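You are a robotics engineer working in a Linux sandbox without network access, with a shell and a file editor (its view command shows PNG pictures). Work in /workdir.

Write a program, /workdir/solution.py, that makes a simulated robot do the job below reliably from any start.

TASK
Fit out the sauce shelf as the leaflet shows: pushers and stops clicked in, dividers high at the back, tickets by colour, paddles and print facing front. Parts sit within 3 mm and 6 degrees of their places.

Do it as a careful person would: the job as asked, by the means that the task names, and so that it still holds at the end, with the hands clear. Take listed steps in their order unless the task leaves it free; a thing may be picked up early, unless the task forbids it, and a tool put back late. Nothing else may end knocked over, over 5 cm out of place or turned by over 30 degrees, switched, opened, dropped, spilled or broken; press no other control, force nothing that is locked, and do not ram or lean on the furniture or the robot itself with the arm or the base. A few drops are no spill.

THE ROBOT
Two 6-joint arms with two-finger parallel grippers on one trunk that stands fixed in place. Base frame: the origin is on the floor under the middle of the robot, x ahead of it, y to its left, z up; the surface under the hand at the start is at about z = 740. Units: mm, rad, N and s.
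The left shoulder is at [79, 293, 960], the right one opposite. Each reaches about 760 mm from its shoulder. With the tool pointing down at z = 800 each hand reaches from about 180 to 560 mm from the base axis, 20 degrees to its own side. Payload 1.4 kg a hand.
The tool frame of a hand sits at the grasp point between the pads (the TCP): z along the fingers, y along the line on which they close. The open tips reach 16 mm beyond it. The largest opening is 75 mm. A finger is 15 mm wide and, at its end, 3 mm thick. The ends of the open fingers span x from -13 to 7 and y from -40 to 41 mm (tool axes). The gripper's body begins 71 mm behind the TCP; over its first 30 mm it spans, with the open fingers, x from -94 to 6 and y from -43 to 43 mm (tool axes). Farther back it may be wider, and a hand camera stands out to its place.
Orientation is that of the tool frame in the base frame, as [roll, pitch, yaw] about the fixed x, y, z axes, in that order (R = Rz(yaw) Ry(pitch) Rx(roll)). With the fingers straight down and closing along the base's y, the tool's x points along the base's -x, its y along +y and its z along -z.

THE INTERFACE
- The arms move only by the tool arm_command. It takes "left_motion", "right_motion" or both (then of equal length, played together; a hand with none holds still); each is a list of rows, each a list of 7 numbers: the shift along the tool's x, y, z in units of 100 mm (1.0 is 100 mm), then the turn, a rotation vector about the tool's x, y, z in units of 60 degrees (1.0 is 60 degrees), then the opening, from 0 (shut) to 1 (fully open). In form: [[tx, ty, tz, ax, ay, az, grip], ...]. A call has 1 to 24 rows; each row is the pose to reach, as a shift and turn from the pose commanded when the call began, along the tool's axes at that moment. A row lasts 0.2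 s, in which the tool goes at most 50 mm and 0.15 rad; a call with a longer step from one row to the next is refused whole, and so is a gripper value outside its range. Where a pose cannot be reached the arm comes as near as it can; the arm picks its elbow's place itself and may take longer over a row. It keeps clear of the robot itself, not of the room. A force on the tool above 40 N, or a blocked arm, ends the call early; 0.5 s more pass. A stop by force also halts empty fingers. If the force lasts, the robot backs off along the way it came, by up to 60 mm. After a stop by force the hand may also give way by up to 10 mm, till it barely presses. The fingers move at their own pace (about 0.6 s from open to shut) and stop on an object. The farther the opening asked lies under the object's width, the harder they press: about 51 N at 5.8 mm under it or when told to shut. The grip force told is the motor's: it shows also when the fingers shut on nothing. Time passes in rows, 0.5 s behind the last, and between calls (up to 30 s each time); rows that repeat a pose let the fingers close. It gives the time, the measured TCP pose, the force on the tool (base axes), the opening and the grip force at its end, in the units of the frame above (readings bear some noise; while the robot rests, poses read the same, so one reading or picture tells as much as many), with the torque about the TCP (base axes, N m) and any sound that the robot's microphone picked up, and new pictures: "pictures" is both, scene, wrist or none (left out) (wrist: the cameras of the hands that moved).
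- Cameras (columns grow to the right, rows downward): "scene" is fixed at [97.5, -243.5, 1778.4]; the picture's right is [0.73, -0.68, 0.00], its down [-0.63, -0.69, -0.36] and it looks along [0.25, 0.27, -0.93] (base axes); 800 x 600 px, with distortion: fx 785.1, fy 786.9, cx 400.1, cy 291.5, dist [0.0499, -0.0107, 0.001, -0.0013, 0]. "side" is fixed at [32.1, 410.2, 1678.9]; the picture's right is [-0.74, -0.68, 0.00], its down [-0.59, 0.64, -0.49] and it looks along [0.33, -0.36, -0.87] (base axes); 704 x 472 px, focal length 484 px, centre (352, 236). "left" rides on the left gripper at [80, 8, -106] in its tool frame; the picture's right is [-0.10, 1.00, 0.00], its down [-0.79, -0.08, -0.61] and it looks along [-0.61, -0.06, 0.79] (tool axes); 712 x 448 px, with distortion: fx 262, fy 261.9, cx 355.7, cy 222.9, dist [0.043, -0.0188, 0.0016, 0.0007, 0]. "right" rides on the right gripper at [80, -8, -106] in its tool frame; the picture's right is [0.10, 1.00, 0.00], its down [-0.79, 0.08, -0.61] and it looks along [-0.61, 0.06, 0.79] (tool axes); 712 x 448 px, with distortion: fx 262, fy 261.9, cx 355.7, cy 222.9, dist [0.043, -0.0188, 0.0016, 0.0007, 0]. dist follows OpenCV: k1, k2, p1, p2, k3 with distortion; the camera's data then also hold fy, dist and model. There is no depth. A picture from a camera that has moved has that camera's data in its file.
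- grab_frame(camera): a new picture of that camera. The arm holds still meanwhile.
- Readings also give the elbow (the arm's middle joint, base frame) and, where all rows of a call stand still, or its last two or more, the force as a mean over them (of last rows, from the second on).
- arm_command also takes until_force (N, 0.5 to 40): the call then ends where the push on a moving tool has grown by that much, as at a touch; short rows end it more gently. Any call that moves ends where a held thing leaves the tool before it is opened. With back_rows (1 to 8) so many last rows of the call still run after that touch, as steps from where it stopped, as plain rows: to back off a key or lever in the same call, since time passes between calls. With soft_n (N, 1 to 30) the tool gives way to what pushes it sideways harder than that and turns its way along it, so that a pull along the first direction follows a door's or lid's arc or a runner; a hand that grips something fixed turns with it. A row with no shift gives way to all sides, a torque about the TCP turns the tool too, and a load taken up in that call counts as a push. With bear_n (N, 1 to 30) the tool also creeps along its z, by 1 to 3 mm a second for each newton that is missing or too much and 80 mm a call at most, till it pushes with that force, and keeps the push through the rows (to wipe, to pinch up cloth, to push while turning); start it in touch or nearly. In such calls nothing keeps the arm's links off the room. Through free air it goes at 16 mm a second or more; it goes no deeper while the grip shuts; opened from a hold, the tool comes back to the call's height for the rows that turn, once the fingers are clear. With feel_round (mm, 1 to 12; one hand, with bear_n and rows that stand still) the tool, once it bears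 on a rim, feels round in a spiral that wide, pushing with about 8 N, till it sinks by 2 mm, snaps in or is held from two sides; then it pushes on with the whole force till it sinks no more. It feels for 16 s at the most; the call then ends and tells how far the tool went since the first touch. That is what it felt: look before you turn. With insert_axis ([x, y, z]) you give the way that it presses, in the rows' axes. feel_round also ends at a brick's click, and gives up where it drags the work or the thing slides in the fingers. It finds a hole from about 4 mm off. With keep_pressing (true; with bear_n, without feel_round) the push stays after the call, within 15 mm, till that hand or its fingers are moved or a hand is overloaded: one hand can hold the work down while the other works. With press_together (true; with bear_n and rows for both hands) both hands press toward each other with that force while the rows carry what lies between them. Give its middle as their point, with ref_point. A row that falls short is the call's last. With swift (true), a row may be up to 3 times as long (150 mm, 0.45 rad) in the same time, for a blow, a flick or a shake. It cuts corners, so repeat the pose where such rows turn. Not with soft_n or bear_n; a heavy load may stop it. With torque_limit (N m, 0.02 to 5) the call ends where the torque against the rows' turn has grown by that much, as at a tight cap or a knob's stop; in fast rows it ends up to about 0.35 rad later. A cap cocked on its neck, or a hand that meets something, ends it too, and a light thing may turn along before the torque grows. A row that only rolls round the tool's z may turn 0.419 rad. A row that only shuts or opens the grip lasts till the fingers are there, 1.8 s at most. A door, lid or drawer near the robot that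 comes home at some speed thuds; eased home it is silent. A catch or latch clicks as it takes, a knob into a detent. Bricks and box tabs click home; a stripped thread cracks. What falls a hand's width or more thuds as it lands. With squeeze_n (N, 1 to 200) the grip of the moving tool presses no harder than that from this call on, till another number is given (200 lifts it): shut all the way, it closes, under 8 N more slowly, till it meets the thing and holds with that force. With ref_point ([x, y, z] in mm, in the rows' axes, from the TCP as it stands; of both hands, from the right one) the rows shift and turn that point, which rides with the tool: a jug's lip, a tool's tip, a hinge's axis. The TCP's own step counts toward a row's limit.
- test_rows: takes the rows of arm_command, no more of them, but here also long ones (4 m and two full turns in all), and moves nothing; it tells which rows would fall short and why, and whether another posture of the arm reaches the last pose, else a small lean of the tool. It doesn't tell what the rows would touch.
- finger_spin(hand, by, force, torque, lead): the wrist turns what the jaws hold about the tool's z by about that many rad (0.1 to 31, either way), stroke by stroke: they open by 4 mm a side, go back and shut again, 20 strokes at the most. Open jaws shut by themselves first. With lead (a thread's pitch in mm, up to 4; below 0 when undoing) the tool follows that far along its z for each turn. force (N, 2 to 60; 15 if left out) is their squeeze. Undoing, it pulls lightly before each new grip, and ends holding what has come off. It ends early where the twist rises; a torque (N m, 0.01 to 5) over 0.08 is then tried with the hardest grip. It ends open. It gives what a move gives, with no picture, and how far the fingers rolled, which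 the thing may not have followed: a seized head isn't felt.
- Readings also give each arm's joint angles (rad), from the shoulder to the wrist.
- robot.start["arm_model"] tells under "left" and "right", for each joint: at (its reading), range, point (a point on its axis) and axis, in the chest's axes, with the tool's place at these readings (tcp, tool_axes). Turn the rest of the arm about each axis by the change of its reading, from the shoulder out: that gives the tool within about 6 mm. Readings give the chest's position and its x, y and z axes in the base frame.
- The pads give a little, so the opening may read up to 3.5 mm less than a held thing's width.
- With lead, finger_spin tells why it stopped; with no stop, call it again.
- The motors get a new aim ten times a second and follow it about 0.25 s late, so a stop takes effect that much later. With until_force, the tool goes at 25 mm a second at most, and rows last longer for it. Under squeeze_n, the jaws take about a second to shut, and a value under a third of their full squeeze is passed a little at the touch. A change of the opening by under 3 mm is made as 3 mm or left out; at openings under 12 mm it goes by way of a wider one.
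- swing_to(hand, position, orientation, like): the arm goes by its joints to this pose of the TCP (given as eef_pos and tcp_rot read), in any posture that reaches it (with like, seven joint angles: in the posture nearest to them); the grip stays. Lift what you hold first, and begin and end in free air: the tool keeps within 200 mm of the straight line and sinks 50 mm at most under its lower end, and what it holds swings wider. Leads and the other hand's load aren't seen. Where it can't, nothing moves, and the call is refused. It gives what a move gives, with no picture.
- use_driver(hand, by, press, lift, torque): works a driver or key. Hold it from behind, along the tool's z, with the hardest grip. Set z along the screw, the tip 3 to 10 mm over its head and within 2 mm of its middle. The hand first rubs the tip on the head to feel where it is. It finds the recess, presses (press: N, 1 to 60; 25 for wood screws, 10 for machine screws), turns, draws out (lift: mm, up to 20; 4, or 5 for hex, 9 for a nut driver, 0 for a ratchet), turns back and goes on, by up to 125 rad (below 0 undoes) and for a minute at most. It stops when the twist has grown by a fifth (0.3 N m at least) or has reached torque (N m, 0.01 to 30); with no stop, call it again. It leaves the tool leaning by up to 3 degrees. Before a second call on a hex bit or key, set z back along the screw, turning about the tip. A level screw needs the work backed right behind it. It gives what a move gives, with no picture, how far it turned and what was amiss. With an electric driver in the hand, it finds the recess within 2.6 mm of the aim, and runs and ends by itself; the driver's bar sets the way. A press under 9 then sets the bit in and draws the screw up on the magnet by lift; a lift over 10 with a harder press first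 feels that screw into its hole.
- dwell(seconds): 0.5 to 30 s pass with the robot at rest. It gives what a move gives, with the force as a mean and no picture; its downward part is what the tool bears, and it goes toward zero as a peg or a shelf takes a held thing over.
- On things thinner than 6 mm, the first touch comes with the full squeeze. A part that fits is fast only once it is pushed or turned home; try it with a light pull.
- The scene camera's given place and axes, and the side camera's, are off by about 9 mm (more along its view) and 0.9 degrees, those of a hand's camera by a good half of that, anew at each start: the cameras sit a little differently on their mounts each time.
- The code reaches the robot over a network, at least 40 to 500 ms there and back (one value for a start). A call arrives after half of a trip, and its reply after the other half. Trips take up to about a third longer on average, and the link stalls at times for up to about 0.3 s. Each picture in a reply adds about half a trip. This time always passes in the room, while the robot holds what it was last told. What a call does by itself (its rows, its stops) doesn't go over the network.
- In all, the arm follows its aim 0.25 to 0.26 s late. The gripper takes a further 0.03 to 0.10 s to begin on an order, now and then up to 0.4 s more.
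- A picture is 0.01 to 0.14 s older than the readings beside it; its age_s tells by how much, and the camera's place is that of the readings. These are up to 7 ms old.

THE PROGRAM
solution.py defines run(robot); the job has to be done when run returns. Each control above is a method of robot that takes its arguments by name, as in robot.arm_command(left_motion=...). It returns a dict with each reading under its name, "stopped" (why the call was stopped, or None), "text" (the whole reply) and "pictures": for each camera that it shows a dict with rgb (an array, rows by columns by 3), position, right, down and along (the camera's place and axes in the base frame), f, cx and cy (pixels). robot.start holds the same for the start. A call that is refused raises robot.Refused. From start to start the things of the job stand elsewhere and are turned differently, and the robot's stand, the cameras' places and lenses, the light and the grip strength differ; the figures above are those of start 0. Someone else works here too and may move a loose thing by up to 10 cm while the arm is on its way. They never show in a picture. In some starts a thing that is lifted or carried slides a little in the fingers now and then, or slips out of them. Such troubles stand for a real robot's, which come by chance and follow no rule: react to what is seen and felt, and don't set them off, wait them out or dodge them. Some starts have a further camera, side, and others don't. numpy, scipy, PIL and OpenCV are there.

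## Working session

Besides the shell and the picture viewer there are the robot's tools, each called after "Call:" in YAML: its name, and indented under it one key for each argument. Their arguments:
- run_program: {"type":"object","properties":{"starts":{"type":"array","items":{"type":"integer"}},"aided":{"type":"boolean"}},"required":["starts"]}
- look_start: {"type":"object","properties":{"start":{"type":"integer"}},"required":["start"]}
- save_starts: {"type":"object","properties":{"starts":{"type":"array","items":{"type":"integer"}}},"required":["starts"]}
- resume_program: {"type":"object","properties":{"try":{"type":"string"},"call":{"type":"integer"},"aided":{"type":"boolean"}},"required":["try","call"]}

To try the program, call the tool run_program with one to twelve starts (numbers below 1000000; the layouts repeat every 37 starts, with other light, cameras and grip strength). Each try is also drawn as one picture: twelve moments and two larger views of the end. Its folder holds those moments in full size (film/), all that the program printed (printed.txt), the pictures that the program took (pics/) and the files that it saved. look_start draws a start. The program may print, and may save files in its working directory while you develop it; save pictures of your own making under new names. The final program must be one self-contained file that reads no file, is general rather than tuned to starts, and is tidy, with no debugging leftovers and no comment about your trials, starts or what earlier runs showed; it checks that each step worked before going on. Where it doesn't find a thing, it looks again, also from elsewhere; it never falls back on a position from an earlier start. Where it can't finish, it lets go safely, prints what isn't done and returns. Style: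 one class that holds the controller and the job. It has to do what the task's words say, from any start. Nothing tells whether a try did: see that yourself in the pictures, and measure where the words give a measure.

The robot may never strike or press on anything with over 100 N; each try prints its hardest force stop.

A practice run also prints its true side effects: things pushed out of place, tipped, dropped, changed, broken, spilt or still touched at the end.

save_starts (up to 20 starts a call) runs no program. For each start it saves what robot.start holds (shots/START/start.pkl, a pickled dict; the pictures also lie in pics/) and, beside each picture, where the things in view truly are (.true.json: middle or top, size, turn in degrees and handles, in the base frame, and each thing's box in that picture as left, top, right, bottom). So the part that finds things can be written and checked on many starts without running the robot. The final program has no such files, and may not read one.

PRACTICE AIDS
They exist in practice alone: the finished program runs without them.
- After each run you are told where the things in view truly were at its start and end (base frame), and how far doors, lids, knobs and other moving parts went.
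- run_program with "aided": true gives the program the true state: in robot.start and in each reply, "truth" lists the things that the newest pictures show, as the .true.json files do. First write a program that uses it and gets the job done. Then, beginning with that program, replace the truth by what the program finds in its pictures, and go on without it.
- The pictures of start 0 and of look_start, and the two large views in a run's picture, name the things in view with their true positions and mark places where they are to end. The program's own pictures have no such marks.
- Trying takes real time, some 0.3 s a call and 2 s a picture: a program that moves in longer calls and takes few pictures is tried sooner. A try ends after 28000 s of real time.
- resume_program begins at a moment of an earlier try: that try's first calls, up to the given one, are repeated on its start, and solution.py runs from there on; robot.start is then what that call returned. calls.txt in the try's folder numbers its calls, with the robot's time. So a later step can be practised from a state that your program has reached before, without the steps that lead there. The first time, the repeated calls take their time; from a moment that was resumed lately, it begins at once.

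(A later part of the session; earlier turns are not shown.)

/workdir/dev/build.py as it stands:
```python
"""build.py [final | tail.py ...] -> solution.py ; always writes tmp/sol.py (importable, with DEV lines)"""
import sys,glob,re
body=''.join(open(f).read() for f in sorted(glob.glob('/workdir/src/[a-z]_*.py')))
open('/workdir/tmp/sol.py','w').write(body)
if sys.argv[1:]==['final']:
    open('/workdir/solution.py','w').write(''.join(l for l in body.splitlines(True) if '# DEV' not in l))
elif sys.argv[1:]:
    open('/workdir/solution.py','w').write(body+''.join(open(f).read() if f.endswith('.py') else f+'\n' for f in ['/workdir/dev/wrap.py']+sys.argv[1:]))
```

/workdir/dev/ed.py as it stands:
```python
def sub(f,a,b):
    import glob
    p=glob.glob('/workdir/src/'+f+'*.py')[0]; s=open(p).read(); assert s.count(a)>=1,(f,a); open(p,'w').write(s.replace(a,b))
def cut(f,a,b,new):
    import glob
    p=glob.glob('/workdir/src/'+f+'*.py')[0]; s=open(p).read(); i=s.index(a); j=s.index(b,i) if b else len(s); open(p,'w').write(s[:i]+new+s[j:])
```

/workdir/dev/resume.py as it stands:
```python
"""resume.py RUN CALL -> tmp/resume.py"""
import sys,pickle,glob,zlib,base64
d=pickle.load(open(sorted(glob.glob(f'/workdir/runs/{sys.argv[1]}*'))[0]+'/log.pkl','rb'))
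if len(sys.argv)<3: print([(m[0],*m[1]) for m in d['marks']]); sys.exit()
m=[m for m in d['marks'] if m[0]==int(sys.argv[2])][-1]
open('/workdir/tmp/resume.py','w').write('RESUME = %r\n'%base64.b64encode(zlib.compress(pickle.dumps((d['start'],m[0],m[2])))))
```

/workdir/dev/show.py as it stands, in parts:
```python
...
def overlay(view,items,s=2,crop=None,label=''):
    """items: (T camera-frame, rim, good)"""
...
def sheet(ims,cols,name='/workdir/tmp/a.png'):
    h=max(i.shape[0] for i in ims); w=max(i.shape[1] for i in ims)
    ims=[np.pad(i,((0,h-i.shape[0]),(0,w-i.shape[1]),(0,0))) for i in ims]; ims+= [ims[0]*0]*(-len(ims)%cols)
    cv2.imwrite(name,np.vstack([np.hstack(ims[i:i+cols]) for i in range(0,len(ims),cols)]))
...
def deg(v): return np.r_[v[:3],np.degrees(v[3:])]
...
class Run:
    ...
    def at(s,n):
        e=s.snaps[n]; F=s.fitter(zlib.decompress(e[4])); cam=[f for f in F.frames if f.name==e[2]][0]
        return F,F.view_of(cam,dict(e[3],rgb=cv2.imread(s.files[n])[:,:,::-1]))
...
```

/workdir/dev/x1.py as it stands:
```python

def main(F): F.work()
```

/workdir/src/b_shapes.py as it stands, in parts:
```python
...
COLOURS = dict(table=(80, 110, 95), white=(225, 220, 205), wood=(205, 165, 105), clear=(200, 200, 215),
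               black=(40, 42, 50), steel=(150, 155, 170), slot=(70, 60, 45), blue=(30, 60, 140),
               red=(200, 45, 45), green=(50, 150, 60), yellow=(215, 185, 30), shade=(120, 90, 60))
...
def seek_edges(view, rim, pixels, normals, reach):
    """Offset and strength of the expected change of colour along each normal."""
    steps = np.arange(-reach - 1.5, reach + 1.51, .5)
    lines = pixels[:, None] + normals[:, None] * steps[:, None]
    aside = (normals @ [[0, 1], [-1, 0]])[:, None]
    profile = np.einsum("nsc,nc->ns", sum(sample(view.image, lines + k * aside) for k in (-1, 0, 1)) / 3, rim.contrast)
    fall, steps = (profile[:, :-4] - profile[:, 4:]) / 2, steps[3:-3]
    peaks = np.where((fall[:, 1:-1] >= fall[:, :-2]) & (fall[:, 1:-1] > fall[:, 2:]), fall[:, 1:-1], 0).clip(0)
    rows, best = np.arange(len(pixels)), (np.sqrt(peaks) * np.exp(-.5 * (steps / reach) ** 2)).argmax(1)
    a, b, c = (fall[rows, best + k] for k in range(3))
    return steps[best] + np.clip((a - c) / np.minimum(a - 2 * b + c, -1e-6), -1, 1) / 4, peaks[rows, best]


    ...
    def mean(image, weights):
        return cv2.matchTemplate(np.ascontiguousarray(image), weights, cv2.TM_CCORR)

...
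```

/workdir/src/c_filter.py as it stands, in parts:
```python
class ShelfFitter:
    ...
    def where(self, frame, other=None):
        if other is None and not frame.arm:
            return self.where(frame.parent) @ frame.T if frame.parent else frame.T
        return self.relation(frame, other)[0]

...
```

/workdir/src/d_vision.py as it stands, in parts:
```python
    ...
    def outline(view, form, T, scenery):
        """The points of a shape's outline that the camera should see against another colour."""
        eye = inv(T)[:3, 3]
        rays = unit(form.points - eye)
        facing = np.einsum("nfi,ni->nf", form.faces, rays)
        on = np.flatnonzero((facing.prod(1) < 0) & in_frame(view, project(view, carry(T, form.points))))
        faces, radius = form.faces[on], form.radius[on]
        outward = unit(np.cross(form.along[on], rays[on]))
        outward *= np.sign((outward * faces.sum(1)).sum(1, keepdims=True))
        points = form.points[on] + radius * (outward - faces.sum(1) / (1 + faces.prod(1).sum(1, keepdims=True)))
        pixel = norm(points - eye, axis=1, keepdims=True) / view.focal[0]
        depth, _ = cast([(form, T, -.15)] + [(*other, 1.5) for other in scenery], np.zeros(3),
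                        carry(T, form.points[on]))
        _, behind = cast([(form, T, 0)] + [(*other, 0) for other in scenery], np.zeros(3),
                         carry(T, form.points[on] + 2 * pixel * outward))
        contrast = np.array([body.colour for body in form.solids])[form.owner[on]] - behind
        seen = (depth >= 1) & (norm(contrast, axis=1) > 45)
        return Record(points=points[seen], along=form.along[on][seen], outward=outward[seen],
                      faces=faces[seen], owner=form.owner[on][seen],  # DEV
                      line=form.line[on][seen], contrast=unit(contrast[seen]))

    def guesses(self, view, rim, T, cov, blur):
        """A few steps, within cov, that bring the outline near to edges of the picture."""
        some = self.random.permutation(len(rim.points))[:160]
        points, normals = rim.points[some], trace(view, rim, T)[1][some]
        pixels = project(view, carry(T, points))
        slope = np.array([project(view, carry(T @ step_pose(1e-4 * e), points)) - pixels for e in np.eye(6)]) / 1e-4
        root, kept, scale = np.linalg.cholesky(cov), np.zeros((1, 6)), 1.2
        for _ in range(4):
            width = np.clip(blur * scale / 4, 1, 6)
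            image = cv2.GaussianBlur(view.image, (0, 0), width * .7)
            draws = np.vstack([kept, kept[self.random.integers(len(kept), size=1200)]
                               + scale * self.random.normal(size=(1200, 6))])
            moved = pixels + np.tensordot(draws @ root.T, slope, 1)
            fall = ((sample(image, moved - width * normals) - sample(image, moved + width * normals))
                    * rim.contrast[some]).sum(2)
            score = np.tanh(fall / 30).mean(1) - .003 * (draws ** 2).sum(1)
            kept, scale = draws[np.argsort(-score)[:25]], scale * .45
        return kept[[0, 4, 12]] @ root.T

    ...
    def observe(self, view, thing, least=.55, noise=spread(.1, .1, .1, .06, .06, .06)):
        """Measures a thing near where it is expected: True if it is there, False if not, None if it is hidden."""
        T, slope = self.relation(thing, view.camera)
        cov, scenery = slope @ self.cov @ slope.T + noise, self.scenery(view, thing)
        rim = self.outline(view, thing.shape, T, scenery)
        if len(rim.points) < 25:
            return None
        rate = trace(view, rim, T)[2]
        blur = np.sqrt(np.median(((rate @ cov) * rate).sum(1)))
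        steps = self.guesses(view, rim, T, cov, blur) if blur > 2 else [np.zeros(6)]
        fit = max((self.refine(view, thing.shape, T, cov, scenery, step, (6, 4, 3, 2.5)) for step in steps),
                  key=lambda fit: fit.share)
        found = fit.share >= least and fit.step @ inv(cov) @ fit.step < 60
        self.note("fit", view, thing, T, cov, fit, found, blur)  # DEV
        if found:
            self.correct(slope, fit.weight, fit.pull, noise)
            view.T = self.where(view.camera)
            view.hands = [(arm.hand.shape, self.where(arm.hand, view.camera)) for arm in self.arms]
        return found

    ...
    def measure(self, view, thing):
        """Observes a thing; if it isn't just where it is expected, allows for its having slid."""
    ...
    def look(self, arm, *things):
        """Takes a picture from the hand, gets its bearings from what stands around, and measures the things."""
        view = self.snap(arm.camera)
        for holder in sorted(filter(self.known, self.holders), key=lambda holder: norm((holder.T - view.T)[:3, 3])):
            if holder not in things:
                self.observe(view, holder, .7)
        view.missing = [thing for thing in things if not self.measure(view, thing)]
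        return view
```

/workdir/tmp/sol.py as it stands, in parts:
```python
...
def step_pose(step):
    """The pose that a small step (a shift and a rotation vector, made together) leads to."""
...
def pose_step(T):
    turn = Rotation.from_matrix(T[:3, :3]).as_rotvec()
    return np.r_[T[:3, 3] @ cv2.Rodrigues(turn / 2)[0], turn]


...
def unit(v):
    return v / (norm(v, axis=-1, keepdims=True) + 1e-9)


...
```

Call:
run_program:
  starts: [0]

```text
start 0: the program ran to its end; ended at 423 s after 242 calls; force stops 0; side effects: lanes stop is still touched; picture: runs/019_start0/film.png
truly, at the start (base frame, mm): lane divider middle [400.0, 281.0, 775.0], turned -90.0 degrees; lane divider middle [400.0, 323.0, 775.0], turned -90.0 degrees; lane divider middle [400.0, 365.0, 775.0], turned -90.0 degrees; lane divider middle [400.0, 407.0, 775.0], turned -90.0 degrees; marinara ticket middle [465.0, -283.0, 758.0], turned -90.0 degrees; pesto ticket middle [525.0, -283.0, 758.0], turned -90.0 degrees; alfredo ticket middle [405.0, -283.0, 758.0], turned -90.0 degrees; header sign middle [400.0, 453.0, 800.0], turned 0.0 degrees; pusher middle [302.0, -149.0, 769.0], turned -97.0 degrees; front stop middle [405.0, -187.0, 766.0], turned -90.0 degrees; pusher middle [259.0, -238.0, 769.0], turned -63.0 degrees; front stop middle [465.0, -187.0, 766.0], turned -90.0 degrees; pusher middle [307.0, -332.0, 759.0], turned -147.0 degrees; front stop middle [525.0, -187.0, 766.0], turned -90.0 degrees; sauce shelf middle [410.0, 60.0, 752.0], turned -90.0 degrees; punch carrier middle [445.0, -685.0, 751.0], turned -90.0 degrees
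truly, at the end (base frame, mm): lane divider middle [400.0, 281.0, 775.0], turned -90.0 degrees; lane divider middle [400.0, 323.0, 775.0], turned -90.0 degrees; lane divider middle [400.0, 365.0, 775.0], turned -90.0 degrees; lane divider middle [400.0, 407.0, 775.0], turned -90.0 degrees; marinara ticket middle [465.0, -283.0, 758.0], turned -90.0 degrees; pesto ticket middle [525.0, -283.0, 758.0], turned -90.0 degrees; alfredo ticket middle [405.0, -283.0, 758.0], turned -90.0 degrees; header sign middle [400.0, 453.0, 800.0], turned 0.0 degrees; pusher middle [455.0, 148.0, 783.0], turned -90.0 degrees; front stop middle [331.0, 148.0, 776.0], turned -90.0 degrees; pusher middle [455.0, 60.0, 783.0], turned -90.0 degrees; front stop middle [267.0, -507.0, 943.0], turned -120.0 degrees; pusher middle [455.0, -28.0, 783.0], turned -90.0 degrees; front stop middle [525.0, -187.0, 766.0], turned -90.0 degrees; sealed dip cup middle [285.0, 598.0, 760.0], turned -90.0 degrees; frozen spinach stromboli middle [425.0, 598.0, 756.0], turned -93.0 degrees
Trying again: the stop isn't where it was
Trying again: something is in the right hand's way
Trying again: something is in the right hand's way
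Not fitted: stop, stop, stop, divider, divider, divider, divider, ticket, ticket, ticket, header
calls 242 robot t 423.0 real 381 in calls 312
```

```bash
cd /workdir && W=130 dev/lg 019 25 | awk '!/wiggle/ || NR>60'
```

```text
[31] move pusher2 left cost 5.60 [ 0.33 0. 38.12] [ 0.26 0. -0.97] to [48. 88. 14.] [1. 0. 0.] True
[39] grasp pusher [-0.75 -1.18 -2.85 -0.17 0.05 -0.16]
[44] held pusher [-0.86 -0.06 -0.62 0.08 0.15 -0.27] 33.20
[50] above [0.82 0.36 8.03 0.84 0.36 7.96]
[58] sits pusher2 [ 0.39 -0.16 -0.64 -0.07 0.23 0.48]
[58] MARK 1
[58] move pusher0 right cost 11.15 [ 1.42 0. 39.37] [-0.13 0. -0.99] to [ 293.33 -160.76 740. ] [ 0.5 -0.87 0. ] False
[66] grasp pusher [ 0.77 -0.27 0.34 -0.01 -0.15 -0.06]
[70] held pusher [ 1.04 0.07 0.47 -0.11 -0.12 -0.12] 32.90
[79] MARK 1
[79] move pusher0 left cost 5.54 [ 0.33 0. 38.12] [ 0.26 0. -0.97] to [48. 0. 14.] [1. 0. 0.] True
[88] grasp pusher [ 0.62 -0.96 0.11 0.17 -0.31 -0.08]
[92] held pusher [ 1.52 -0.4 4.11 -0.08 -0.44 0.48] 33.20
[99] above [0.52 0.09 7.48 0.51 0.09 7.54]
[107] sits pusher0 [ 0.37 -0.07 -0.79 0.1 0.19 0.53]
[107] MARK 2
[107] move pusher1 right cost 14.40 [ 4. 0. 40.24] [-0.71 0. -0.71] to [ 290. -296.65 740. ] [-0. -1. 0.] False
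[115] grasp pusher [ 1.51 0.45 -0.81 0.15 -0.17 -0.29]
[119] held pusher [ 1.45 0.52 -1.18 0.61 0.31 -0.14] 33.20
[128] MARK 2
[128] move pusher1 right cost 5.57 [ 0.33 0. 38.12] [ 0.26 0. -0.97] to [ 48. -88. 14.] [1. 0. 0.] True
[135] grasp pusher [ 1.76 0.72 0.68 0.35 -0.44 -0.23]
[139] held pusher [ 0.99 0.32 1.27 0.39 -0.13 -0.42] 33.20
[145] above [-0.47 -0.25 8.08 -0.4 -0.25 8.07]
[153] sits pusher1 [ 0.37 -0.01 -0.5 -0.07 0. -0. ]
[153] MARK 3
[153] move stop0 right cost 5.64 [-3.92 0. 43.62] [ 0.38 0. -0.92] to [-79. 88. 10.] [1. 0. 0.] True
[160] grasp stop [-0.74 0.3 1.27 0.07 -0.39 0.1 ]
[164] held stop [-0.56 0.08 2.01 0.2 -1.06 0.24] 58.90
[171] above [ 1.08 0.75 11.55 1.21 0.75 11.86]
[179] MISHAP the stop isn't where it was
[185] MARK 3
[209] fit shelf0 BAD sh 0.65 n 34 blur 0.5 chi 3 [-0.46 -0.25 -0.62 -0.05 0.02 0.06]
[220] move stop1 right cost 5.65 [-3.92 0. 43.62] [ 0.38 0. -0.92] to [-79. 88. 10.] [1. 0. 0.] True
[226] grasp stop [ 0.27 -0.2 0.04 -0.13 -0.43 0.03]
[230] held stop [-0.04 0.13 0.85 0.61 -0.33 0.4 ] 58.90
[233] MISHAP something is in the right hand's way
[238] MARK 3
[240] MISHAP something is in the right hand's way
```

```bash
cd /workdir && grep wiggle runs/019_start0/log.txt | sed 's/  */ /g'| cut -c1-120; X="try " W=130 dev/lg 019 153 179 | grep "stop"; python dev/show.py 019 full 157 168 179 191
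```

```text
[51] wiggle 4 [1.01 0.35 5.7 1.01 0.35 5.64] [0. 0. 0. 0.] [-1.4, 0.5, 1.9] None
[52] wiggle 7 [ 0.94 -1.07 0.95 1. -1.07 0.82] [-0.1 -0.03 -0.1 -0.03] [-1.8, 0.2, 3.5] None
[53] wiggle 14 [ 1.41 -1.92 0.74 1.42 -1.92 0.58] [-0. 0. -0. 0.] [0.0, -0.4, 13.0] None
[54] wiggle 22 [ 3.42 -1.57 0.05 3.42 -1.57 -0.11] [-0. 0. -0. 0.] [0.8, 0.2, 18.0] snap
[100] wiggle 4 [ 0.77 -0. 5.06 0.78 -0. 5.05] [0. 0. 0. 0.] [-0.6, 1.1, 0.7] None
[101] wiggle 7 [ 0.64 -2.14 1.47 0.62 -2.14 1.43] [-0.08 0. -0.08 0. ] [4.6, -2.8, 4.5] None
[102] wiggle 14 [ 1.22 -1.69 0.7 1.15 -1.69 0.5 ] [-0. 0. -0. 0.] [-2.3, 2.3, 11.4] None
[103] wiggle 22 [ 1.85 -3.65 -0.05 1.88 -3.65 -0.3 ] [-0. 0. -0. 0.] [-0.4, 0.6, 19.5] snap
[146] wiggle 4 [-0.02 -0.44 5.4 0.07 -0.44 5.38] [0. 0. 0. 0.] [-1.1, -0.2, 1.0] None
[147] wiggle 7 [ 0.88 -0.75 1.02 0.9 -0.75 0.96] [ 0. 0.04 -0.01 0.04] [-3.3, -2.0, 5.9] None
[148] wiggle 14 [ 0.73 -0.04 1.1 0.69 -0.04 1.01] [-0. 0. -0. 0.] [0.0, -0.5, 11.7] None
[149] wiggle 22 [0.55 2.24 0.43 0.43 2.24 0.45] [-0. 0. -0. 0.] [0.6, 0.3, 19.7] snap
[172] wiggle 4 [ 0.11 -0.25 10.55 -0.01 -0.25 10.4 ] [0. 0. 0. 0.] [-2.1, -2.5, 0.7] None
[173] wiggle 4 [-0.09 -0.4 6.68 -0.15 -0.4 6.53] [-0.01 0.03 0. 0.03] [-0.2, 0.1, 0.9] None
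[174] wiggle 7 [ 0.26 -0.21 2.07 0.24 -0.21 1.73] [-0. 0.06 0.02 0.07] [-3.2, -6.0, 3.7] None
[175] wiggle 14 [ 2.87 -0.37 1.15 2.96 -0.37 1.12] [-0. 0. -0. 0.] [0.8, 1.7, 10.6] snap
[153] move stop0 right cost 5.64 [-3.92 0. 43.62] [ 0.38 0. -0.92] to [-79. 88. 10.] [1. 0. 0.] True
[157] fit stop0 OK sh 0.97 n 97 blur 1.2 chi 1 [-0.16 0.19 0.18 -0.18 -0.18 -0.09]
[160] fit stop0 OK sh 1.00 n 70 blur 0.5 chi 1 [-0.16 0.07 0.16 0.02 -0.1 -0.04]
[160] grasp stop [-0.74 0.3 1.27 0.07 -0.39 0.1 ]
[164] fit stop0 OK sh 0.98 n 88 blur 2.4 chi 1 [ 0.08 -0.55 0.23 0. -0.67 0.1 ]
[164] held stop [-0.56 0.08 2.01 0.2 -1.06 0.24] 58.90
[168] fit stop0 OK sh 0.93 n 60 blur 1.1 chi 0 [-0.24 0. 0.09 -0.01 0.35 -0.07]
[179] MISHAP the stop isn't where it was
```

View /workdir/tmp/a.png

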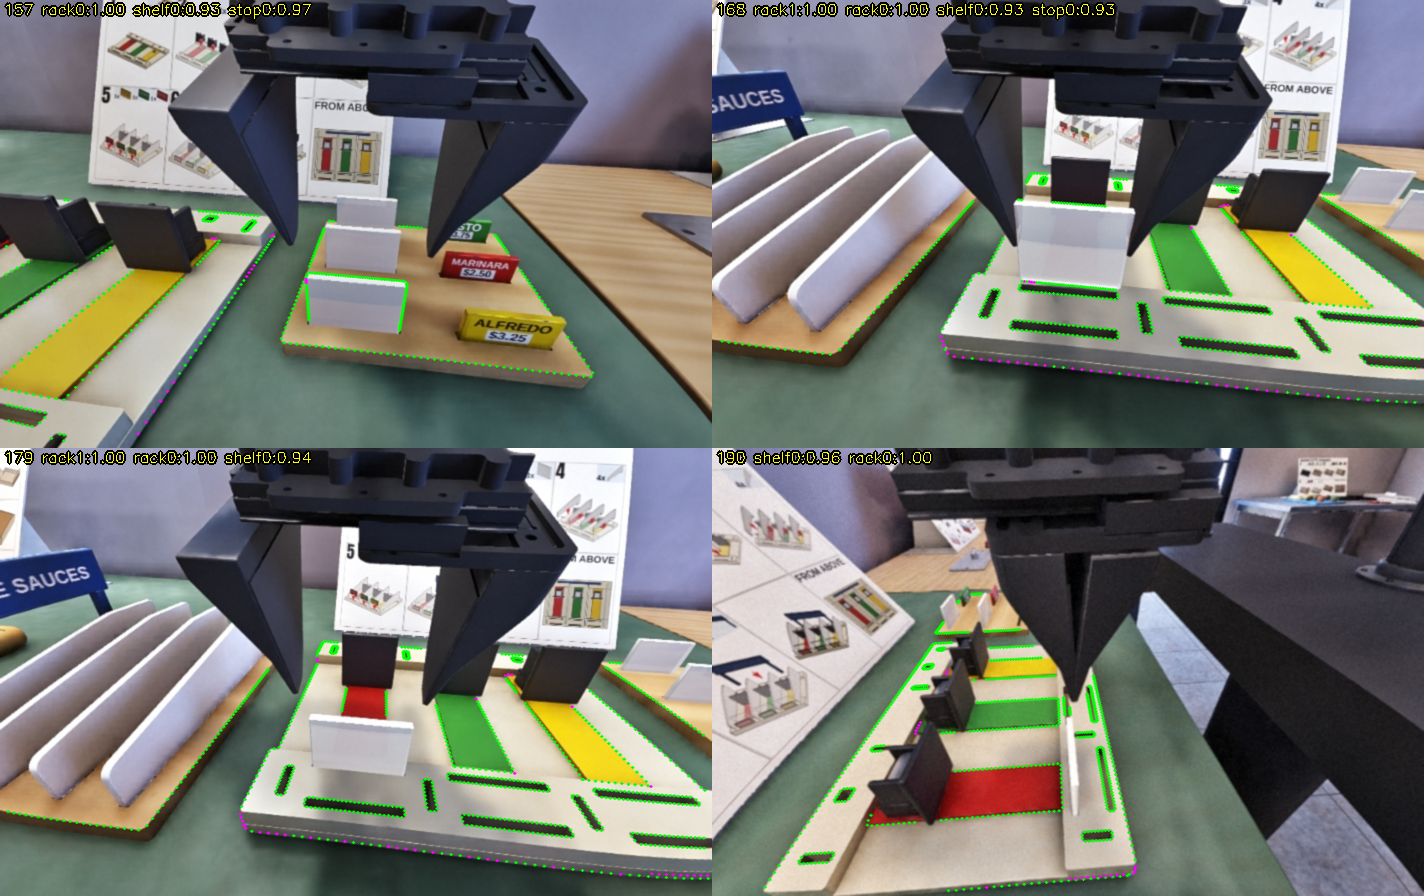

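```bash
cd /workdir && python - <<'EOF'
import sys; sys.path.insert(0,'/workdir/dev')
from ed import *
sub('d_','if not self.measure(view, thing)]','if self.measure(view, thing) is False]')
sub('d_','found = fit.share >= least and fit.step @ inv(cov) @ fit.step < 60','found = bool(fit.share >= least and fit.step @ inv(cov) @ fit.step < 60)')
EOF
python dev/resume.py 019 153; python dev/build.py tmp/resume.py dev/x1.py
```

```text
(no output)
```

Call:
resume_program:
  try: "019_start0"
  call: 153

```text
start 0: the program ran to its end; ended at 438 s after 137 calls; force stops 0; side effects: none; picture: runs/020_start0/film.png
truly, at the start (base frame, mm): lane divider middle [400.0, 281.0, 775.0], turned -90.0 degrees; lane divider middle [400.0, 323.0, 775.0], turned -90.0 degrees; lane divider middle [400.0, 365.0, 775.0], turned -90.0 degrees; lane divider middle [400.0, 407.0, 775.0], turned -90.0 degrees; marinara ticket middle [465.0, -283.0, 758.0], turned -90.0 degrees; pesto ticket middle [525.0, -283.0, 758.0], turned -90.0 degrees; alfredo ticket middle [405.0, -283.0, 758.0], turned -90.0 degrees; header sign middle [400.0, 453.0, 800.0], turned 0.0 degrees; pusher middle [302.0, -149.0, 769.0], turned -97.0 degrees; front stop middle [405.0, -187.0, 766.0], turned -90.0 degrees; pusher middle [259.0, -238.0, 769.0], turned -63.0 degrees; front stop middle [465.0, -187.0, 766.0], turned -90.0 degrees; pusher middle [307.0, -332.0, 759.0], turned -147.0 degrees; front stop middle [525.0, -187.0, 766.0], turned -90.0 degrees; sauce shelf middle [410.0, 60.0, 752.0], turned -90.0 degrees; punch carrier middle [445.0, -685.0, 751.0], turned -90.0 degrees
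truly, at the end (base frame, mm): lane divider middle [410.0, -72.0, 785.0], turned -90.0 degrees; lane divider middle [400.0, 323.0, 775.0], turned -90.0 degrees; lane divider middle [400.0, 365.0, 775.0], turned -90.0 degrees; lane divider middle [400.0, 407.0, 775.0], turned -90.0 degrees; marinara ticket middle [465.0, -283.0, 758.0], turned -90.0 degrees; pesto ticket middle [525.0, -283.0, 758.0], turned -90.0 degrees; alfredo ticket middle [405.0, -283.0, 758.0], turned -90.0 degrees; header sign middle [400.0, 453.0, 800.0], turned 0.0 degrees; pusher middle [455.0, 148.0, 783.0], turned -90.0 degrees; front stop middle [331.0, 148.0, 776.0], turned -90.0 degrees; pusher middle [455.0, 60.0, 783.0], turned -90.0 degrees; front stop middle [331.0, 60.0, 776.0], turned -90.0 degrees; pusher middle [455.0, -28.0, 783.0], turned -90.0 degrees; front stop middle [331.0, -28.0, 776.0], turned -90.0 degrees; sealed dip cup middle [285.0, 598.0, 760.0], turned -90.0 degrees; frozen spinach stromboli middle [425.0, 598.0, 756.0], turned -93.0 degrees
Trying again: the divider isn't where it was
Trying again: the divider isn't where it was
Trying again: the divider isn't where it was
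Not fitted: divider, divider, divider, divider, ticket, ticket, ticket, header
calls 290 robot t 438.2 real 132 in calls 126
```

```bash
cd /workdir && X="try \|settle\|rack. OK\|shelf0 OK" W=130 dev/lg 020 225; python dev/show.py 020 full $(grep "fit divider" runs/020_start0/log.txt | cut -d']' -f1 | tr -d '[' | uniq | head -6)
```

```text
[225] sits stop2 [ 0. 0. -0. -0. -0. 0.]
[225] MARK 6
[225] move divider0 left cost 5.57 [ 6.08 0. 51.62] [ 0.38 0. -0.92] to [ 0. -132. 11.] [1. 0. 0.] True
[230] fit divider0 OK sh 0.99 n 91 blur 1.9 chi 2 [-0.09 0.3 -0.07 0.38 1.03 -0.07]
[233] fit divider0 OK sh 0.78 n 96 blur 0.4 chi 5 [-0.11 0.04 0.11 0.24 -0.47 -0.06]
[233] grasp divider [ 0.73 -0.53 0.36 0.24 -0.73 -0.05]
[237] fit divider0 OK sh 1.00 n 70 blur 3.9 chi 0 [ 0.35 0.17 -0.1 -0.12 -0.38 0.15]
[237] held divider [ 1.53 -0.02 0.81 0.25 -0.99 0.08] 4.30
[243] above [ 0.49 1.97 10.08 0.49 3.08 9.94]
[244] wiggle 4 [-0.03 0.59 3.94 -0.03 0.89 3.72] [0. 0. 0. 0.] [-0.3, -0.8, 0.0] None
[245] wiggle 8 [ 1.92 0.7 -0.19 1.92 1.26 -0.82] [ 0. -0. 0. -0.] [-1.2, 1.2, 6.7] None
[249] fit divider0 BAD sh 0.52 n 29 blur 3.0 chi 2 [ 0.01 -0.1 0.03 0.81 0.48 1.27]
[249] fit divider0 BAD sh 0.23 n 35 blur 12.1 chi 11 [ 0.14 0.12 0.03 0.18 0.46 16.84]
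[249] fit divider0 BAD sh 0.27 n 30 blur 3.0 chi 29 [-0.14 -0.64 -0.09 4.44 -0.1 -4.37]
[249] MISHAP the divider isn't where it was
[255] MARK 6
[263] move divider0 right cost 4.69 [ 6.08 0. 51.62] [ 0.38 0. -0.92] to [ 0. -132. 11.] [1. 0. 0.] True
[266] fit divider0 BAD sh 0.66 n 50 blur 5.1 chi 0 [ 0.16 0.94 0.47 0.32 -0.45 -0.32]
[266] fit divider0 BAD sh 0.64 n 50 blur 12.5 chi 0 [ 1.83 1.49 0.56 0.63 -0.42 -0.52]
[266] fit divider0 OK sh 0.64 n 45 blur 5.1 chi 0 [ 0.11 1.08 0.36 0.33 -0.29 -0.44]
[269] fit divider0 BAD sh 0.42 n 59 blur 0.5 chi 4 [-0.56 -1.58 -0.67 -1.25 0.63 0.52]
[269] fit divider0 BAD sh 0.59 n 56 blur 12.4 chi 8 [-4.18 -5.99 -0.63 -2.06 1.17 -1.57]
[269] fit divider0 BAD sh 0.42 n 59 blur 0.5 chi 4 [-0.56 -1.58 -0.67 -1.25 0.63 0.52]
[269] MISHAP the divider isn't where it was
[275] MARK 6
[282] move divider0 right cost 4.73 [ 6.08 0. 51.62] [ 0.38 0. -0.92] to [ 0. -132. 11.] [1. 0. 0.] True
[285] fit divider0 OK sh 0.71 n 42 blur 4.4 chi 0 [ 0.06 -0.28 0.08 0.12 -0.06 0.25]
[288] fit divider0 BAD sh 0.51 n 76 blur 0.5 chi 7 [ 0.69 -2.17 1.09 -0.92 -1.62 0.98]
[288] fit divider0 BAD sh 0.45 n 53 blur 12.4 chi 8 [-5.85 -5.24 -0.76 -2.16 1.09 -2.37]
[288] fit divider0 BAD sh 0.51 n 76 blur 0.5 chi 7 [ 0.69 -2.17 1.09 -0.92 -1.62 0.98]
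[288] MISHAP the divider isn't where it was
```

View /workdir/tmp/a.png

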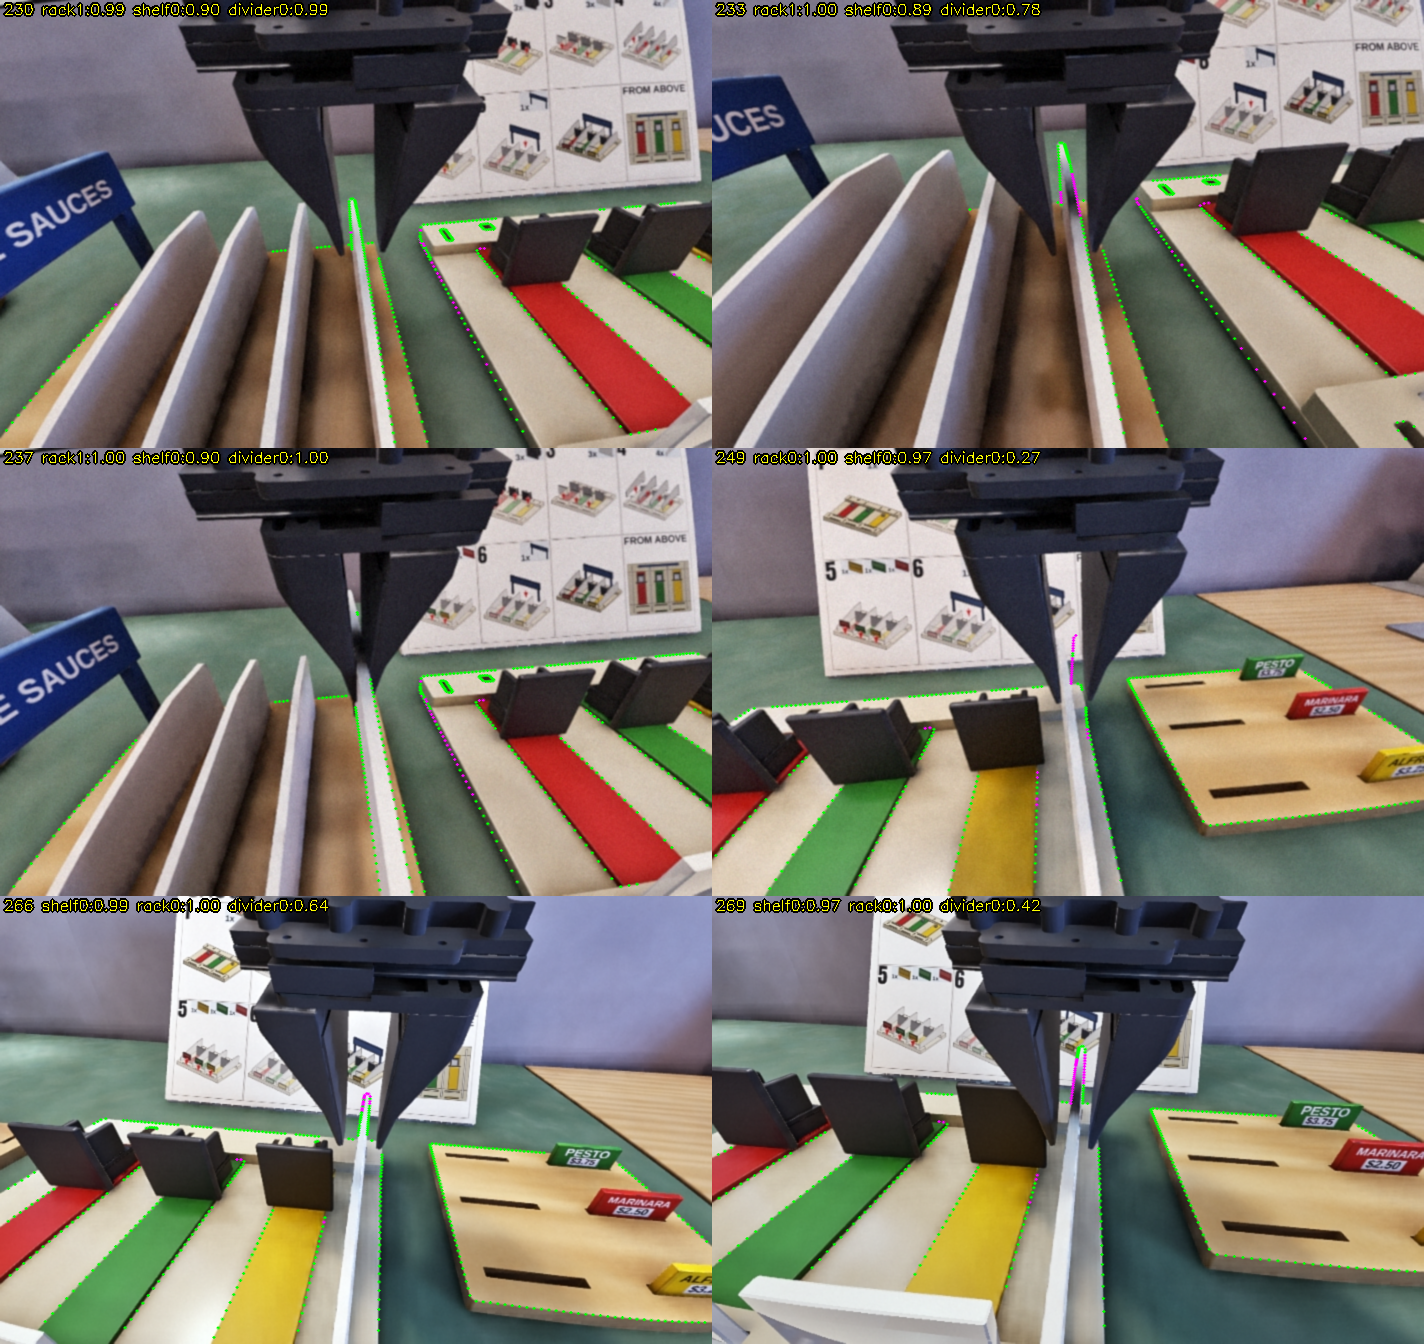

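```bash
cd /workdir && python - <<'EOF'
import sys; sys.path.insert(0,'/workdir/dev')
from ed import *
cut('d_','        contrast = np.array([body','    def guesses','''        own = np.array([body.colour for body in form.solids])[form.owner[on]]
        faint = norm(own - behind, axis=1) < 45
        contrast = unit(np.where(faint[:, None], 1, own - behind))
        seen = (depth >= 1) & (~faint | (own == COLOURS["clear"]).all(1))
        return Record(points=points[seen], along=form.along[on][seen], outward=outward[seen],
                      faces=faces[seen], owner=form.owner[on][seen],  # DEV
                      line=form.line[on][seen], contrast=contrast[seen], faint=faint[seen])

''')
sub('d_','            score = np.tanh(fall / 30).mean(1)','            score = np.tanh(np.where(rim.faint[some], np.abs(fall), fall) / 30).mean(1)')
sub('b_','    peaks = np.where((fall','    fall[rim.faint] = np.maximum(fall, -.6 * fall)[rim.faint]\n    peaks = np.where((fall')
EOF
cat > dev/replay.py <<'EOF'
"""replay.py RUN thing CALLS: redo look() offline with the present code"""
from show import *
R=Run(sys.argv[1]); ims=[]
for a in sys.argv[2:]:
    if not a.isdigit(): name=a; continue
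    n=min(R.snaps,key=lambda n:abs(n-int(a))); F,v=R.at(n); t=[f for f in F.frames if f.name==name[:-1]][int(name[-1])]
    arm=[x for x in F.arms if x.camera is v.camera][0]; F.snap=lambda c:v; T0=t.T.copy(); V=F.look(arm,t)
    fits=[x for x in F.notes if x[0]=='fit' and x[2] is t]
    print(n,name,'missing' if V.missing else '',['%.2f/%d/%d'%(x[5].share,x[5].count,x[5].rim.faint.sum() if x[5].count else 0) for x in fits],deg(pose_step(inv(T0)@t.T)),'sd',deg(np.sqrt(np.diag(F.cov[t.states,t.states]))))
    ims.append(overlay(v,[(x[3]@step_pose(x[5].step),x[5].rim,x[5].good) for x in fits[-1:] if x[5].count],1,None,str(n)))
sheet(ims,2)
EOF
python dev/build.py; export OMP_NUM_THREADS=1; python dev/replay.py 020 stop0 168 179 divider0 241 249 269 258
```

```text
168 stop0  ['0.99/107/62'] [ 0.86 -0.16 -0.86 -0.09  0.75 -0.08] sd [0.32 0.14 0.29 0.42 0.48 0.65]
180 stop0  [] [0. 0. 0. 0. 0. 0.] sd [0.5 0.5 1.5 1.5 1.5 1. ]
241 divider0  ['0.84/69/43'] [ 0.13  0.02  0.09  0.14 -0.08  0.06] sd [1.78 0.18 1.02 0.24 1.56 0.24]
249 divider0  ['0.85/119/90'] [-0.    0.12 -0.08  0.18  0.02  0.26] sd [0.5  0.21 1.48 0.24 1.41 0.19]
269 divider0  ['0.77/155/97'] [-0.34 -1.25 -1.65 -0.77  0.05  0.49] sd [2.01 0.19 1.33 0.19 0.91 0.11]
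259 divider0  ['0.92/158/65'] [-0.05 -0.05 -0.77  0.61  0.2   0.34] sd [0.49 0.29 0.95 0.26 0.87 0.26]
```

View /workdir/tmp/a.png

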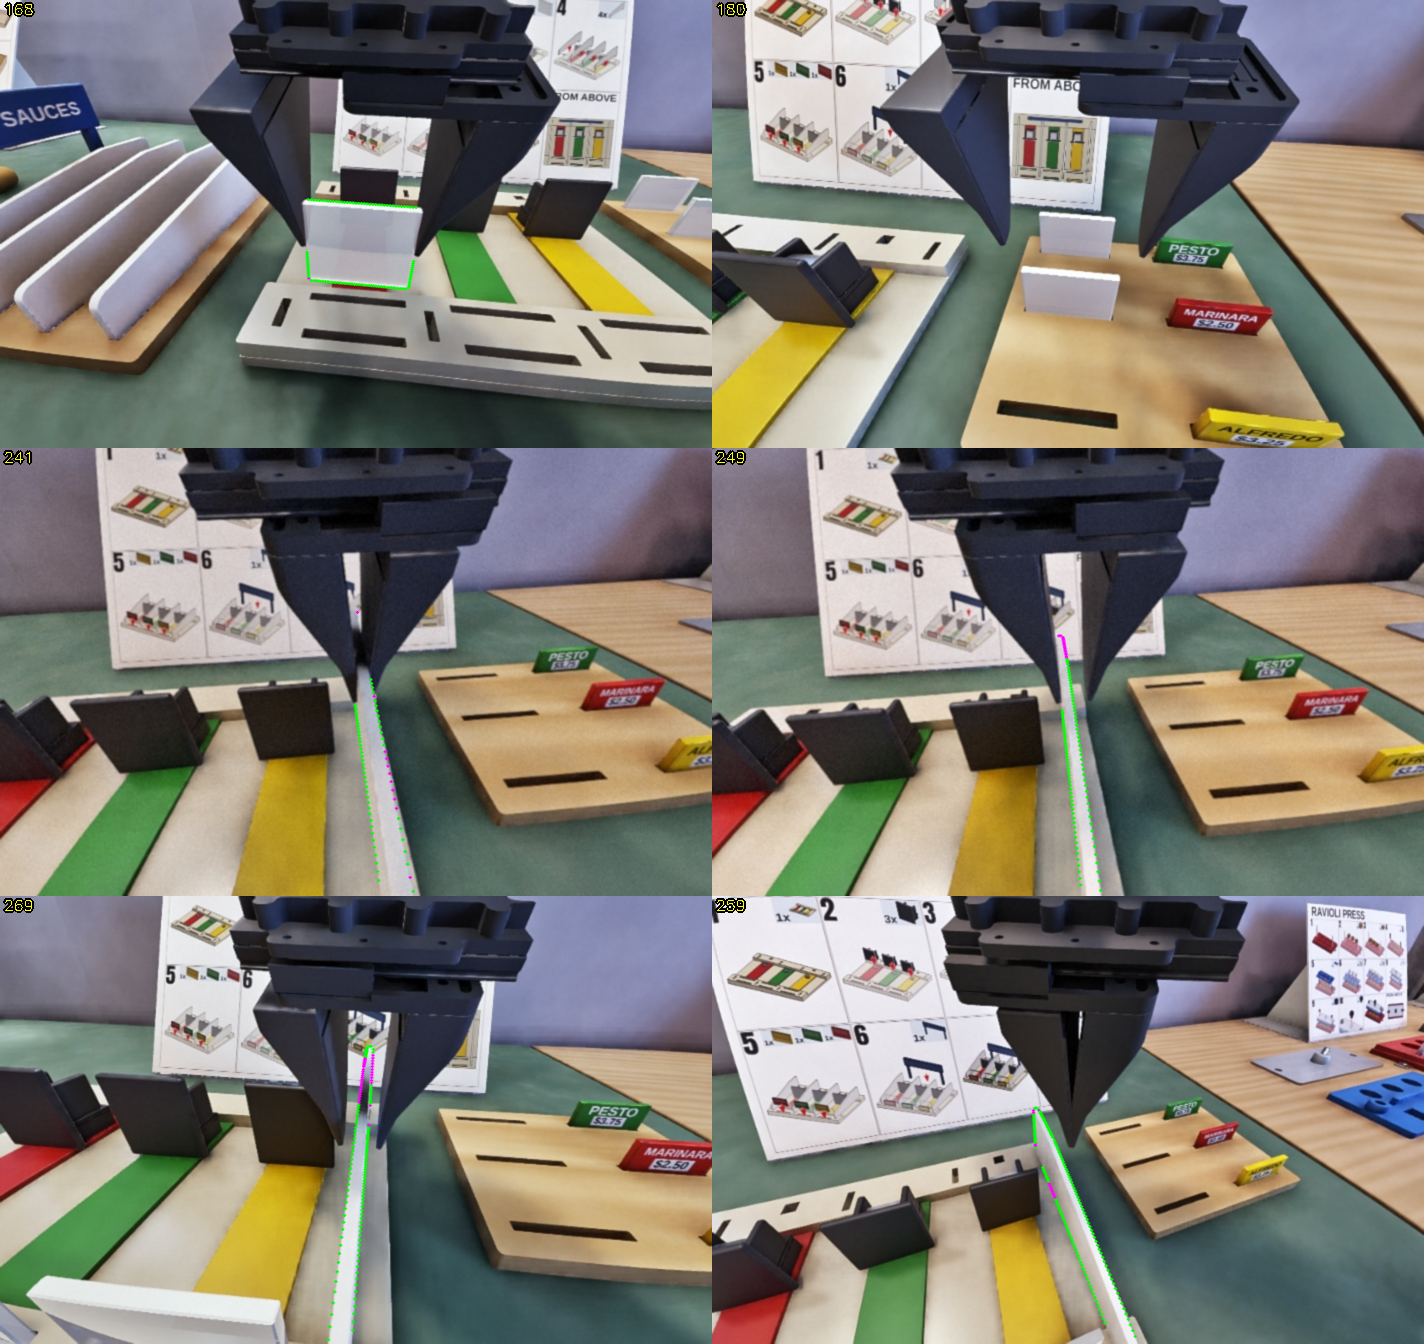

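```bash
cd /workdir && python dev/resume.py 020 225; python dev/build.py tmp/resume.py dev/x1.py; head -3 runs/020_start0/calls.txt; tail -1 runs/020_start0/calls.txt
```

```text
1 3.6 s arm_command
2 5.2 s arm_command
3 5.3 s grab_frame
290 438.2 s arm_command
```

Call:
resume_program:
  try: "020_start0"
  call: 225

```text
start 0: the program ran to its end; ended at 809 s after 368 calls; force stops 0; side effects: lanes ticket is still touched; picture: runs/021_start0/film.png
truly, at the start (base frame, mm): lane divider middle [400.0, 281.0, 775.0], turned -90.0 degrees; lane divider middle [400.0, 323.0, 775.0], turned -90.0 degrees; lane divider middle [400.0, 365.0, 775.0], turned -90.0 degrees; lane divider middle [400.0, 407.0, 775.0], turned -90.0 degrees; marinara ticket middle [465.0, -283.0, 758.0], turned -90.0 degrees; pesto ticket middle [525.0, -283.0, 758.0], turned -90.0 degrees; alfredo ticket middle [405.0, -283.0, 758.0], turned -90.0 degrees; header sign middle [400.0, 453.0, 800.0], turned 0.0 degrees; pusher middle [302.0, -149.0, 769.0], turned -97.0 degrees; front stop middle [405.0, -187.0, 766.0], turned -90.0 degrees; pusher middle [259.0, -238.0, 769.0], turned -63.0 degrees; front stop middle [465.0, -187.0, 766.0], turned -90.0 degrees; pusher middle [307.0, -332.0, 759.0], turned -147.0 degrees; front stop middle [525.0, -187.0, 766.0], turned -90.0 degrees; sauce shelf middle [410.0, 60.0, 752.0], turned -90.0 degrees; punch carrier middle [445.0, -685.0, 751.0], turned -90.0 degrees
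truly, at the end (base frame, mm): lane divider middle [410.0, -72.0, 785.0], turned -90.0 degrees; lane divider middle [410.0, 16.0, 785.0], turned -90.0 degrees; lane divider middle [409.0, 104.0, 785.0], turned -90.0 degrees; lane divider middle [410.0, 192.0, 785.0], turned -90.0 degrees; marinara ticket middle [272.0, -514.0, 945.0], turned -121.0 degrees; pesto ticket middle [525.0, -283.0, 758.0], turned -90.0 degrees; alfredo ticket middle [405.0, -283.0, 758.0], turned -90.0 degrees; header sign middle [400.0, 453.0, 800.0], turned 0.0 degrees; pusher middle [455.0, 148.0, 783.0], turned -90.0 degrees; front stop middle [331.0, 148.0, 776.0], turned -90.0 degrees; pusher middle [455.0, 60.0, 783.0], turned -90.0 degrees; front stop middle [331.0, 60.0, 776.0], turned -90.0 degrees; pusher middle [455.0, -28.0, 783.0], turned -90.0 degrees; front stop middle [331.0, -28.0, 776.0], turned -90.0 degrees; sealed dip cup middle [285.0, 598.0, 760.0], turned -90.0 degrees; frozen spinach stromboli middle [425.0, 598.0, 756.0], turned -93.0 degrees
Trying again: the divider doesn't go in
Trying again: the ticket doesn't go in
Trying again: the ticket doesn't go in
Not fitted: ticket, ticket, ticket, header
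calls 593 robot t 808.7 real 600 in calls 592
```

```bash
cd /workdir && W=110 dev/lg 021 225 320 | head -60;  W=110 dev/lg 021 321 | grep -v wiggle | head -40
```

```text
[225] MARK 6
[225] move divider0 left cost 5.57 [ 6.08 0. 51.62] [ 0.38 0. -0.92] to [ 0. -132. 11.] [1. 0. 0.] True
[233] grasp divider [ 2.02 -1. 0.08 0.12 -0.79 -0.19]
[237] held divider [ 2.62 0.01 0.71 0.28 -1.12 0.06] 4.30
[243] above [ 0.33 -0.46 9.72 0.33 -0.41 9.79]
[244] wiggle 4 [0.92 0.51 4.26 0.92 0.86 4.93] [0. 0. 0. 0.] [-0.6, -0.5, 0.7] None
[245] wiggle 7 [ 2.09 0.67 -0.05 2.09 1.44 -0.05] [-0.09 -0.05 -0.09 -0.09] [-7.5, 7.6, 3.8] None
[246] wiggle 8 [1.53 0.07 0.06 1.53 0.57 0.12] [-0. -0. -0. -0.] [0.6, 0.3, 6.2] None
[250] sits divider0 [ 0.03 0.17 0.53 0.14 -0.8 0.32]
[250] MARK 7
[250] move divider1 left cost 5.30 [ 6.33 0. 52.12] [ 0.26 0. -0.97] to [ 0. -44. 11.] [1. 0. 0.] True
[257] grasp divider [ 0.87 -0.73 0.21 0.01 -0.51 -0.16]
[261] held divider [ 1.72 -0.04 0.36 0.21 -0.81 0.1 ] 4.30
[267] above [-0.43 0.05 10.09 -0.43 -0.69 10.57]
[268] wiggle 4 [0.43 0.59 6.57 0.43 0.04 6.52] [0. 0. 0. 0.] [-2.3, 2.1, 1.0] None
[269] wiggle 7 [ 0.61 0.2 -0.27 0.61 -0.33 -0.38] [-0.04 -0.06 -0.04 -0. ] [-1.1, 0.7, 2.6] None
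[270] wiggle 8 [ 0.73 0.42 -0.05 0.73 0.05 -0.53] [-0. -0. -0. 0.] [0.9, 0.7, 8.0] None
[274] sits divider1 [ 0.02 -0.03 0.46 0.21 -0.68 0.2 ]
[274] MARK 8
[274] move divider2 left cost 5.14 [ 6.33 0. 52.12] [ 0.26 0. -0.97] to [ 0. 44. 11.] [1. 0. 0.] True
[281] grasp divider [-0.83 -0.14 -0.63 0.22 -0.36 -0.15]
[285] held divider [-0.44 -0.07 -0.72 0.22 -0.75 0.08] 4.30
[291] above [-0.34 -0.27 8.41 -0.34 0.35 8.58]
[292] wiggle 4 [0.21 0.54 6.26 0.21 0.86 6.24] [0. 0. 0. 0.] [-1.4, 1.4, 1.1] None
[293] wiggle 7 [ 0.51 -0.73 0.05 0.51 -0.45 -0.27] [-0.02 -0.05 -0.02 -0.09] [4.8, -2.1, 2.7] None
[294] wiggle 8 [ 0.86 -0.26 0.04 0.86 0.02 -0.49] [-0. 0. -0. -0.] [2.1, -0.8, 5.9] None
[298] sits divider2 [-0.06 -0.19 -0.88 0.38 0.52 0.13]
[298] MARK 9
[298] move divider3 left cost 5.27 [ 6.63 0. 52.58] [ 0.13 0. -0.99] to [ 0. 132. 11.] [1. 0. 0.] True
[305] fit divider3 BAD sh 0.66 n 94 blur 0.5 chi 11 [-0.04 -0.09 0.14 0.31 -0.97 -0.02]
[305] fit divider3 BAD sh 0.32 n 93 blur 14.5 chi 2 [-0.48 -3.91 -0.18 -0.18 0.01 -3.79]
[305] grasp divider [-0.03 -0.31 -0.32 0.4 -0.86 -0.15]
[309] held divider [ 0.48 -3.98 0. -3.86 -0.74 -0.47] 4.30
[317] above [ 1.45 -0.75 11.87 1.45 -1.34 12.56]
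[318] wiggle 4 [-0.73 -1.44 9.76 -0.73 -0.67 9.73] [0. 0. 0. 0.] [0.8, -0.8, 2.8] None
[319] wiggle 4 [ 0.44 -3.48 9.22 0.44 -3.68 9.82] [0.07 0.14 0.07 0.07] [-4.5, 0.5, 1.2] None
[320] wiggle 4 [ 1.13 -1.18 9.14 1.13 -0.89 10.02] [0.03 0.34 0.03 0.27] [-0.6, -0.6, 2.3] None
[330] above [ 0.77 -0.24 11.2 0.77 -0.13 10.66]
[345] above [ 2.44 -0.87 10.09 2.43 -1.31 11.66]
[359] above [ 1.67 -0.92 10.64 1.66 -0.68 12.05]
[372] above [ 0.13 0.67 11.25 0.13 0.55 11.51]
[386] above [ 0.52 -0.39 11.47 0.52 -0.44 11.34]
[395] MISHAP the divider doesn't go in
[400] MARK 9
[406] above [ 0.25 0.1 10.74 0.25 -0.03 10.44]
[414] sits divider3 [-0.15 0.1 -1.23 -0.22 0.77 -0.04]
[414] MARK 10
[414] move ticket0 right cost 6.59 [-3.37 0. 33.58] [ 0.13 0. -0.99] to [-106. 88. 10.] [1. 0. 0.] True
[422] grasp ticket [ 0.89 -0.2 -0.26 0.1 -0.08 -0.1 ]
[426] held ticket [ 1.15 0.09 0.86 0.62 -1.44 0.34] 54.90
[432] above [ 0.69 -0.54 10.09 0.74 -0.54 9.96]
[444] above [-0.3 0.78 12.42 -0.21 0.78 12.67]
[457] above [0.17 0.72 8.86 0.13 0.72 8.69]
[469] above [1.05 0.09 7.5 1.21 0.09 7.65]
[481] above [-0.16 1.51 13.27 -0.37 1.51 13.41]
[494] above [ 1.02 2.64 12.53 1.09 2.63 13.18]
[503] MISHAP the ticket doesn't go in
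[508] MARK 10
[514] above [ 1.96 3.09 13.55 2.15 3.08 14.45]
[529] above [-0.15 -1.12 12.45 -0.08 -1.12 12.43]
[543] above [-0.51 0.54 12.23 -0.48 0.54 12.57]
[556] above [-0.46 0.69 12.59 -0.34 0.69 12.76]
[568] above [1.45 0.28 9.33 1.53 0.28 9.51]
[582] above [ 2.8 0.79 14.07 2.94 0.79 14.22]
[591] MISHAP the ticket doesn't go in
```

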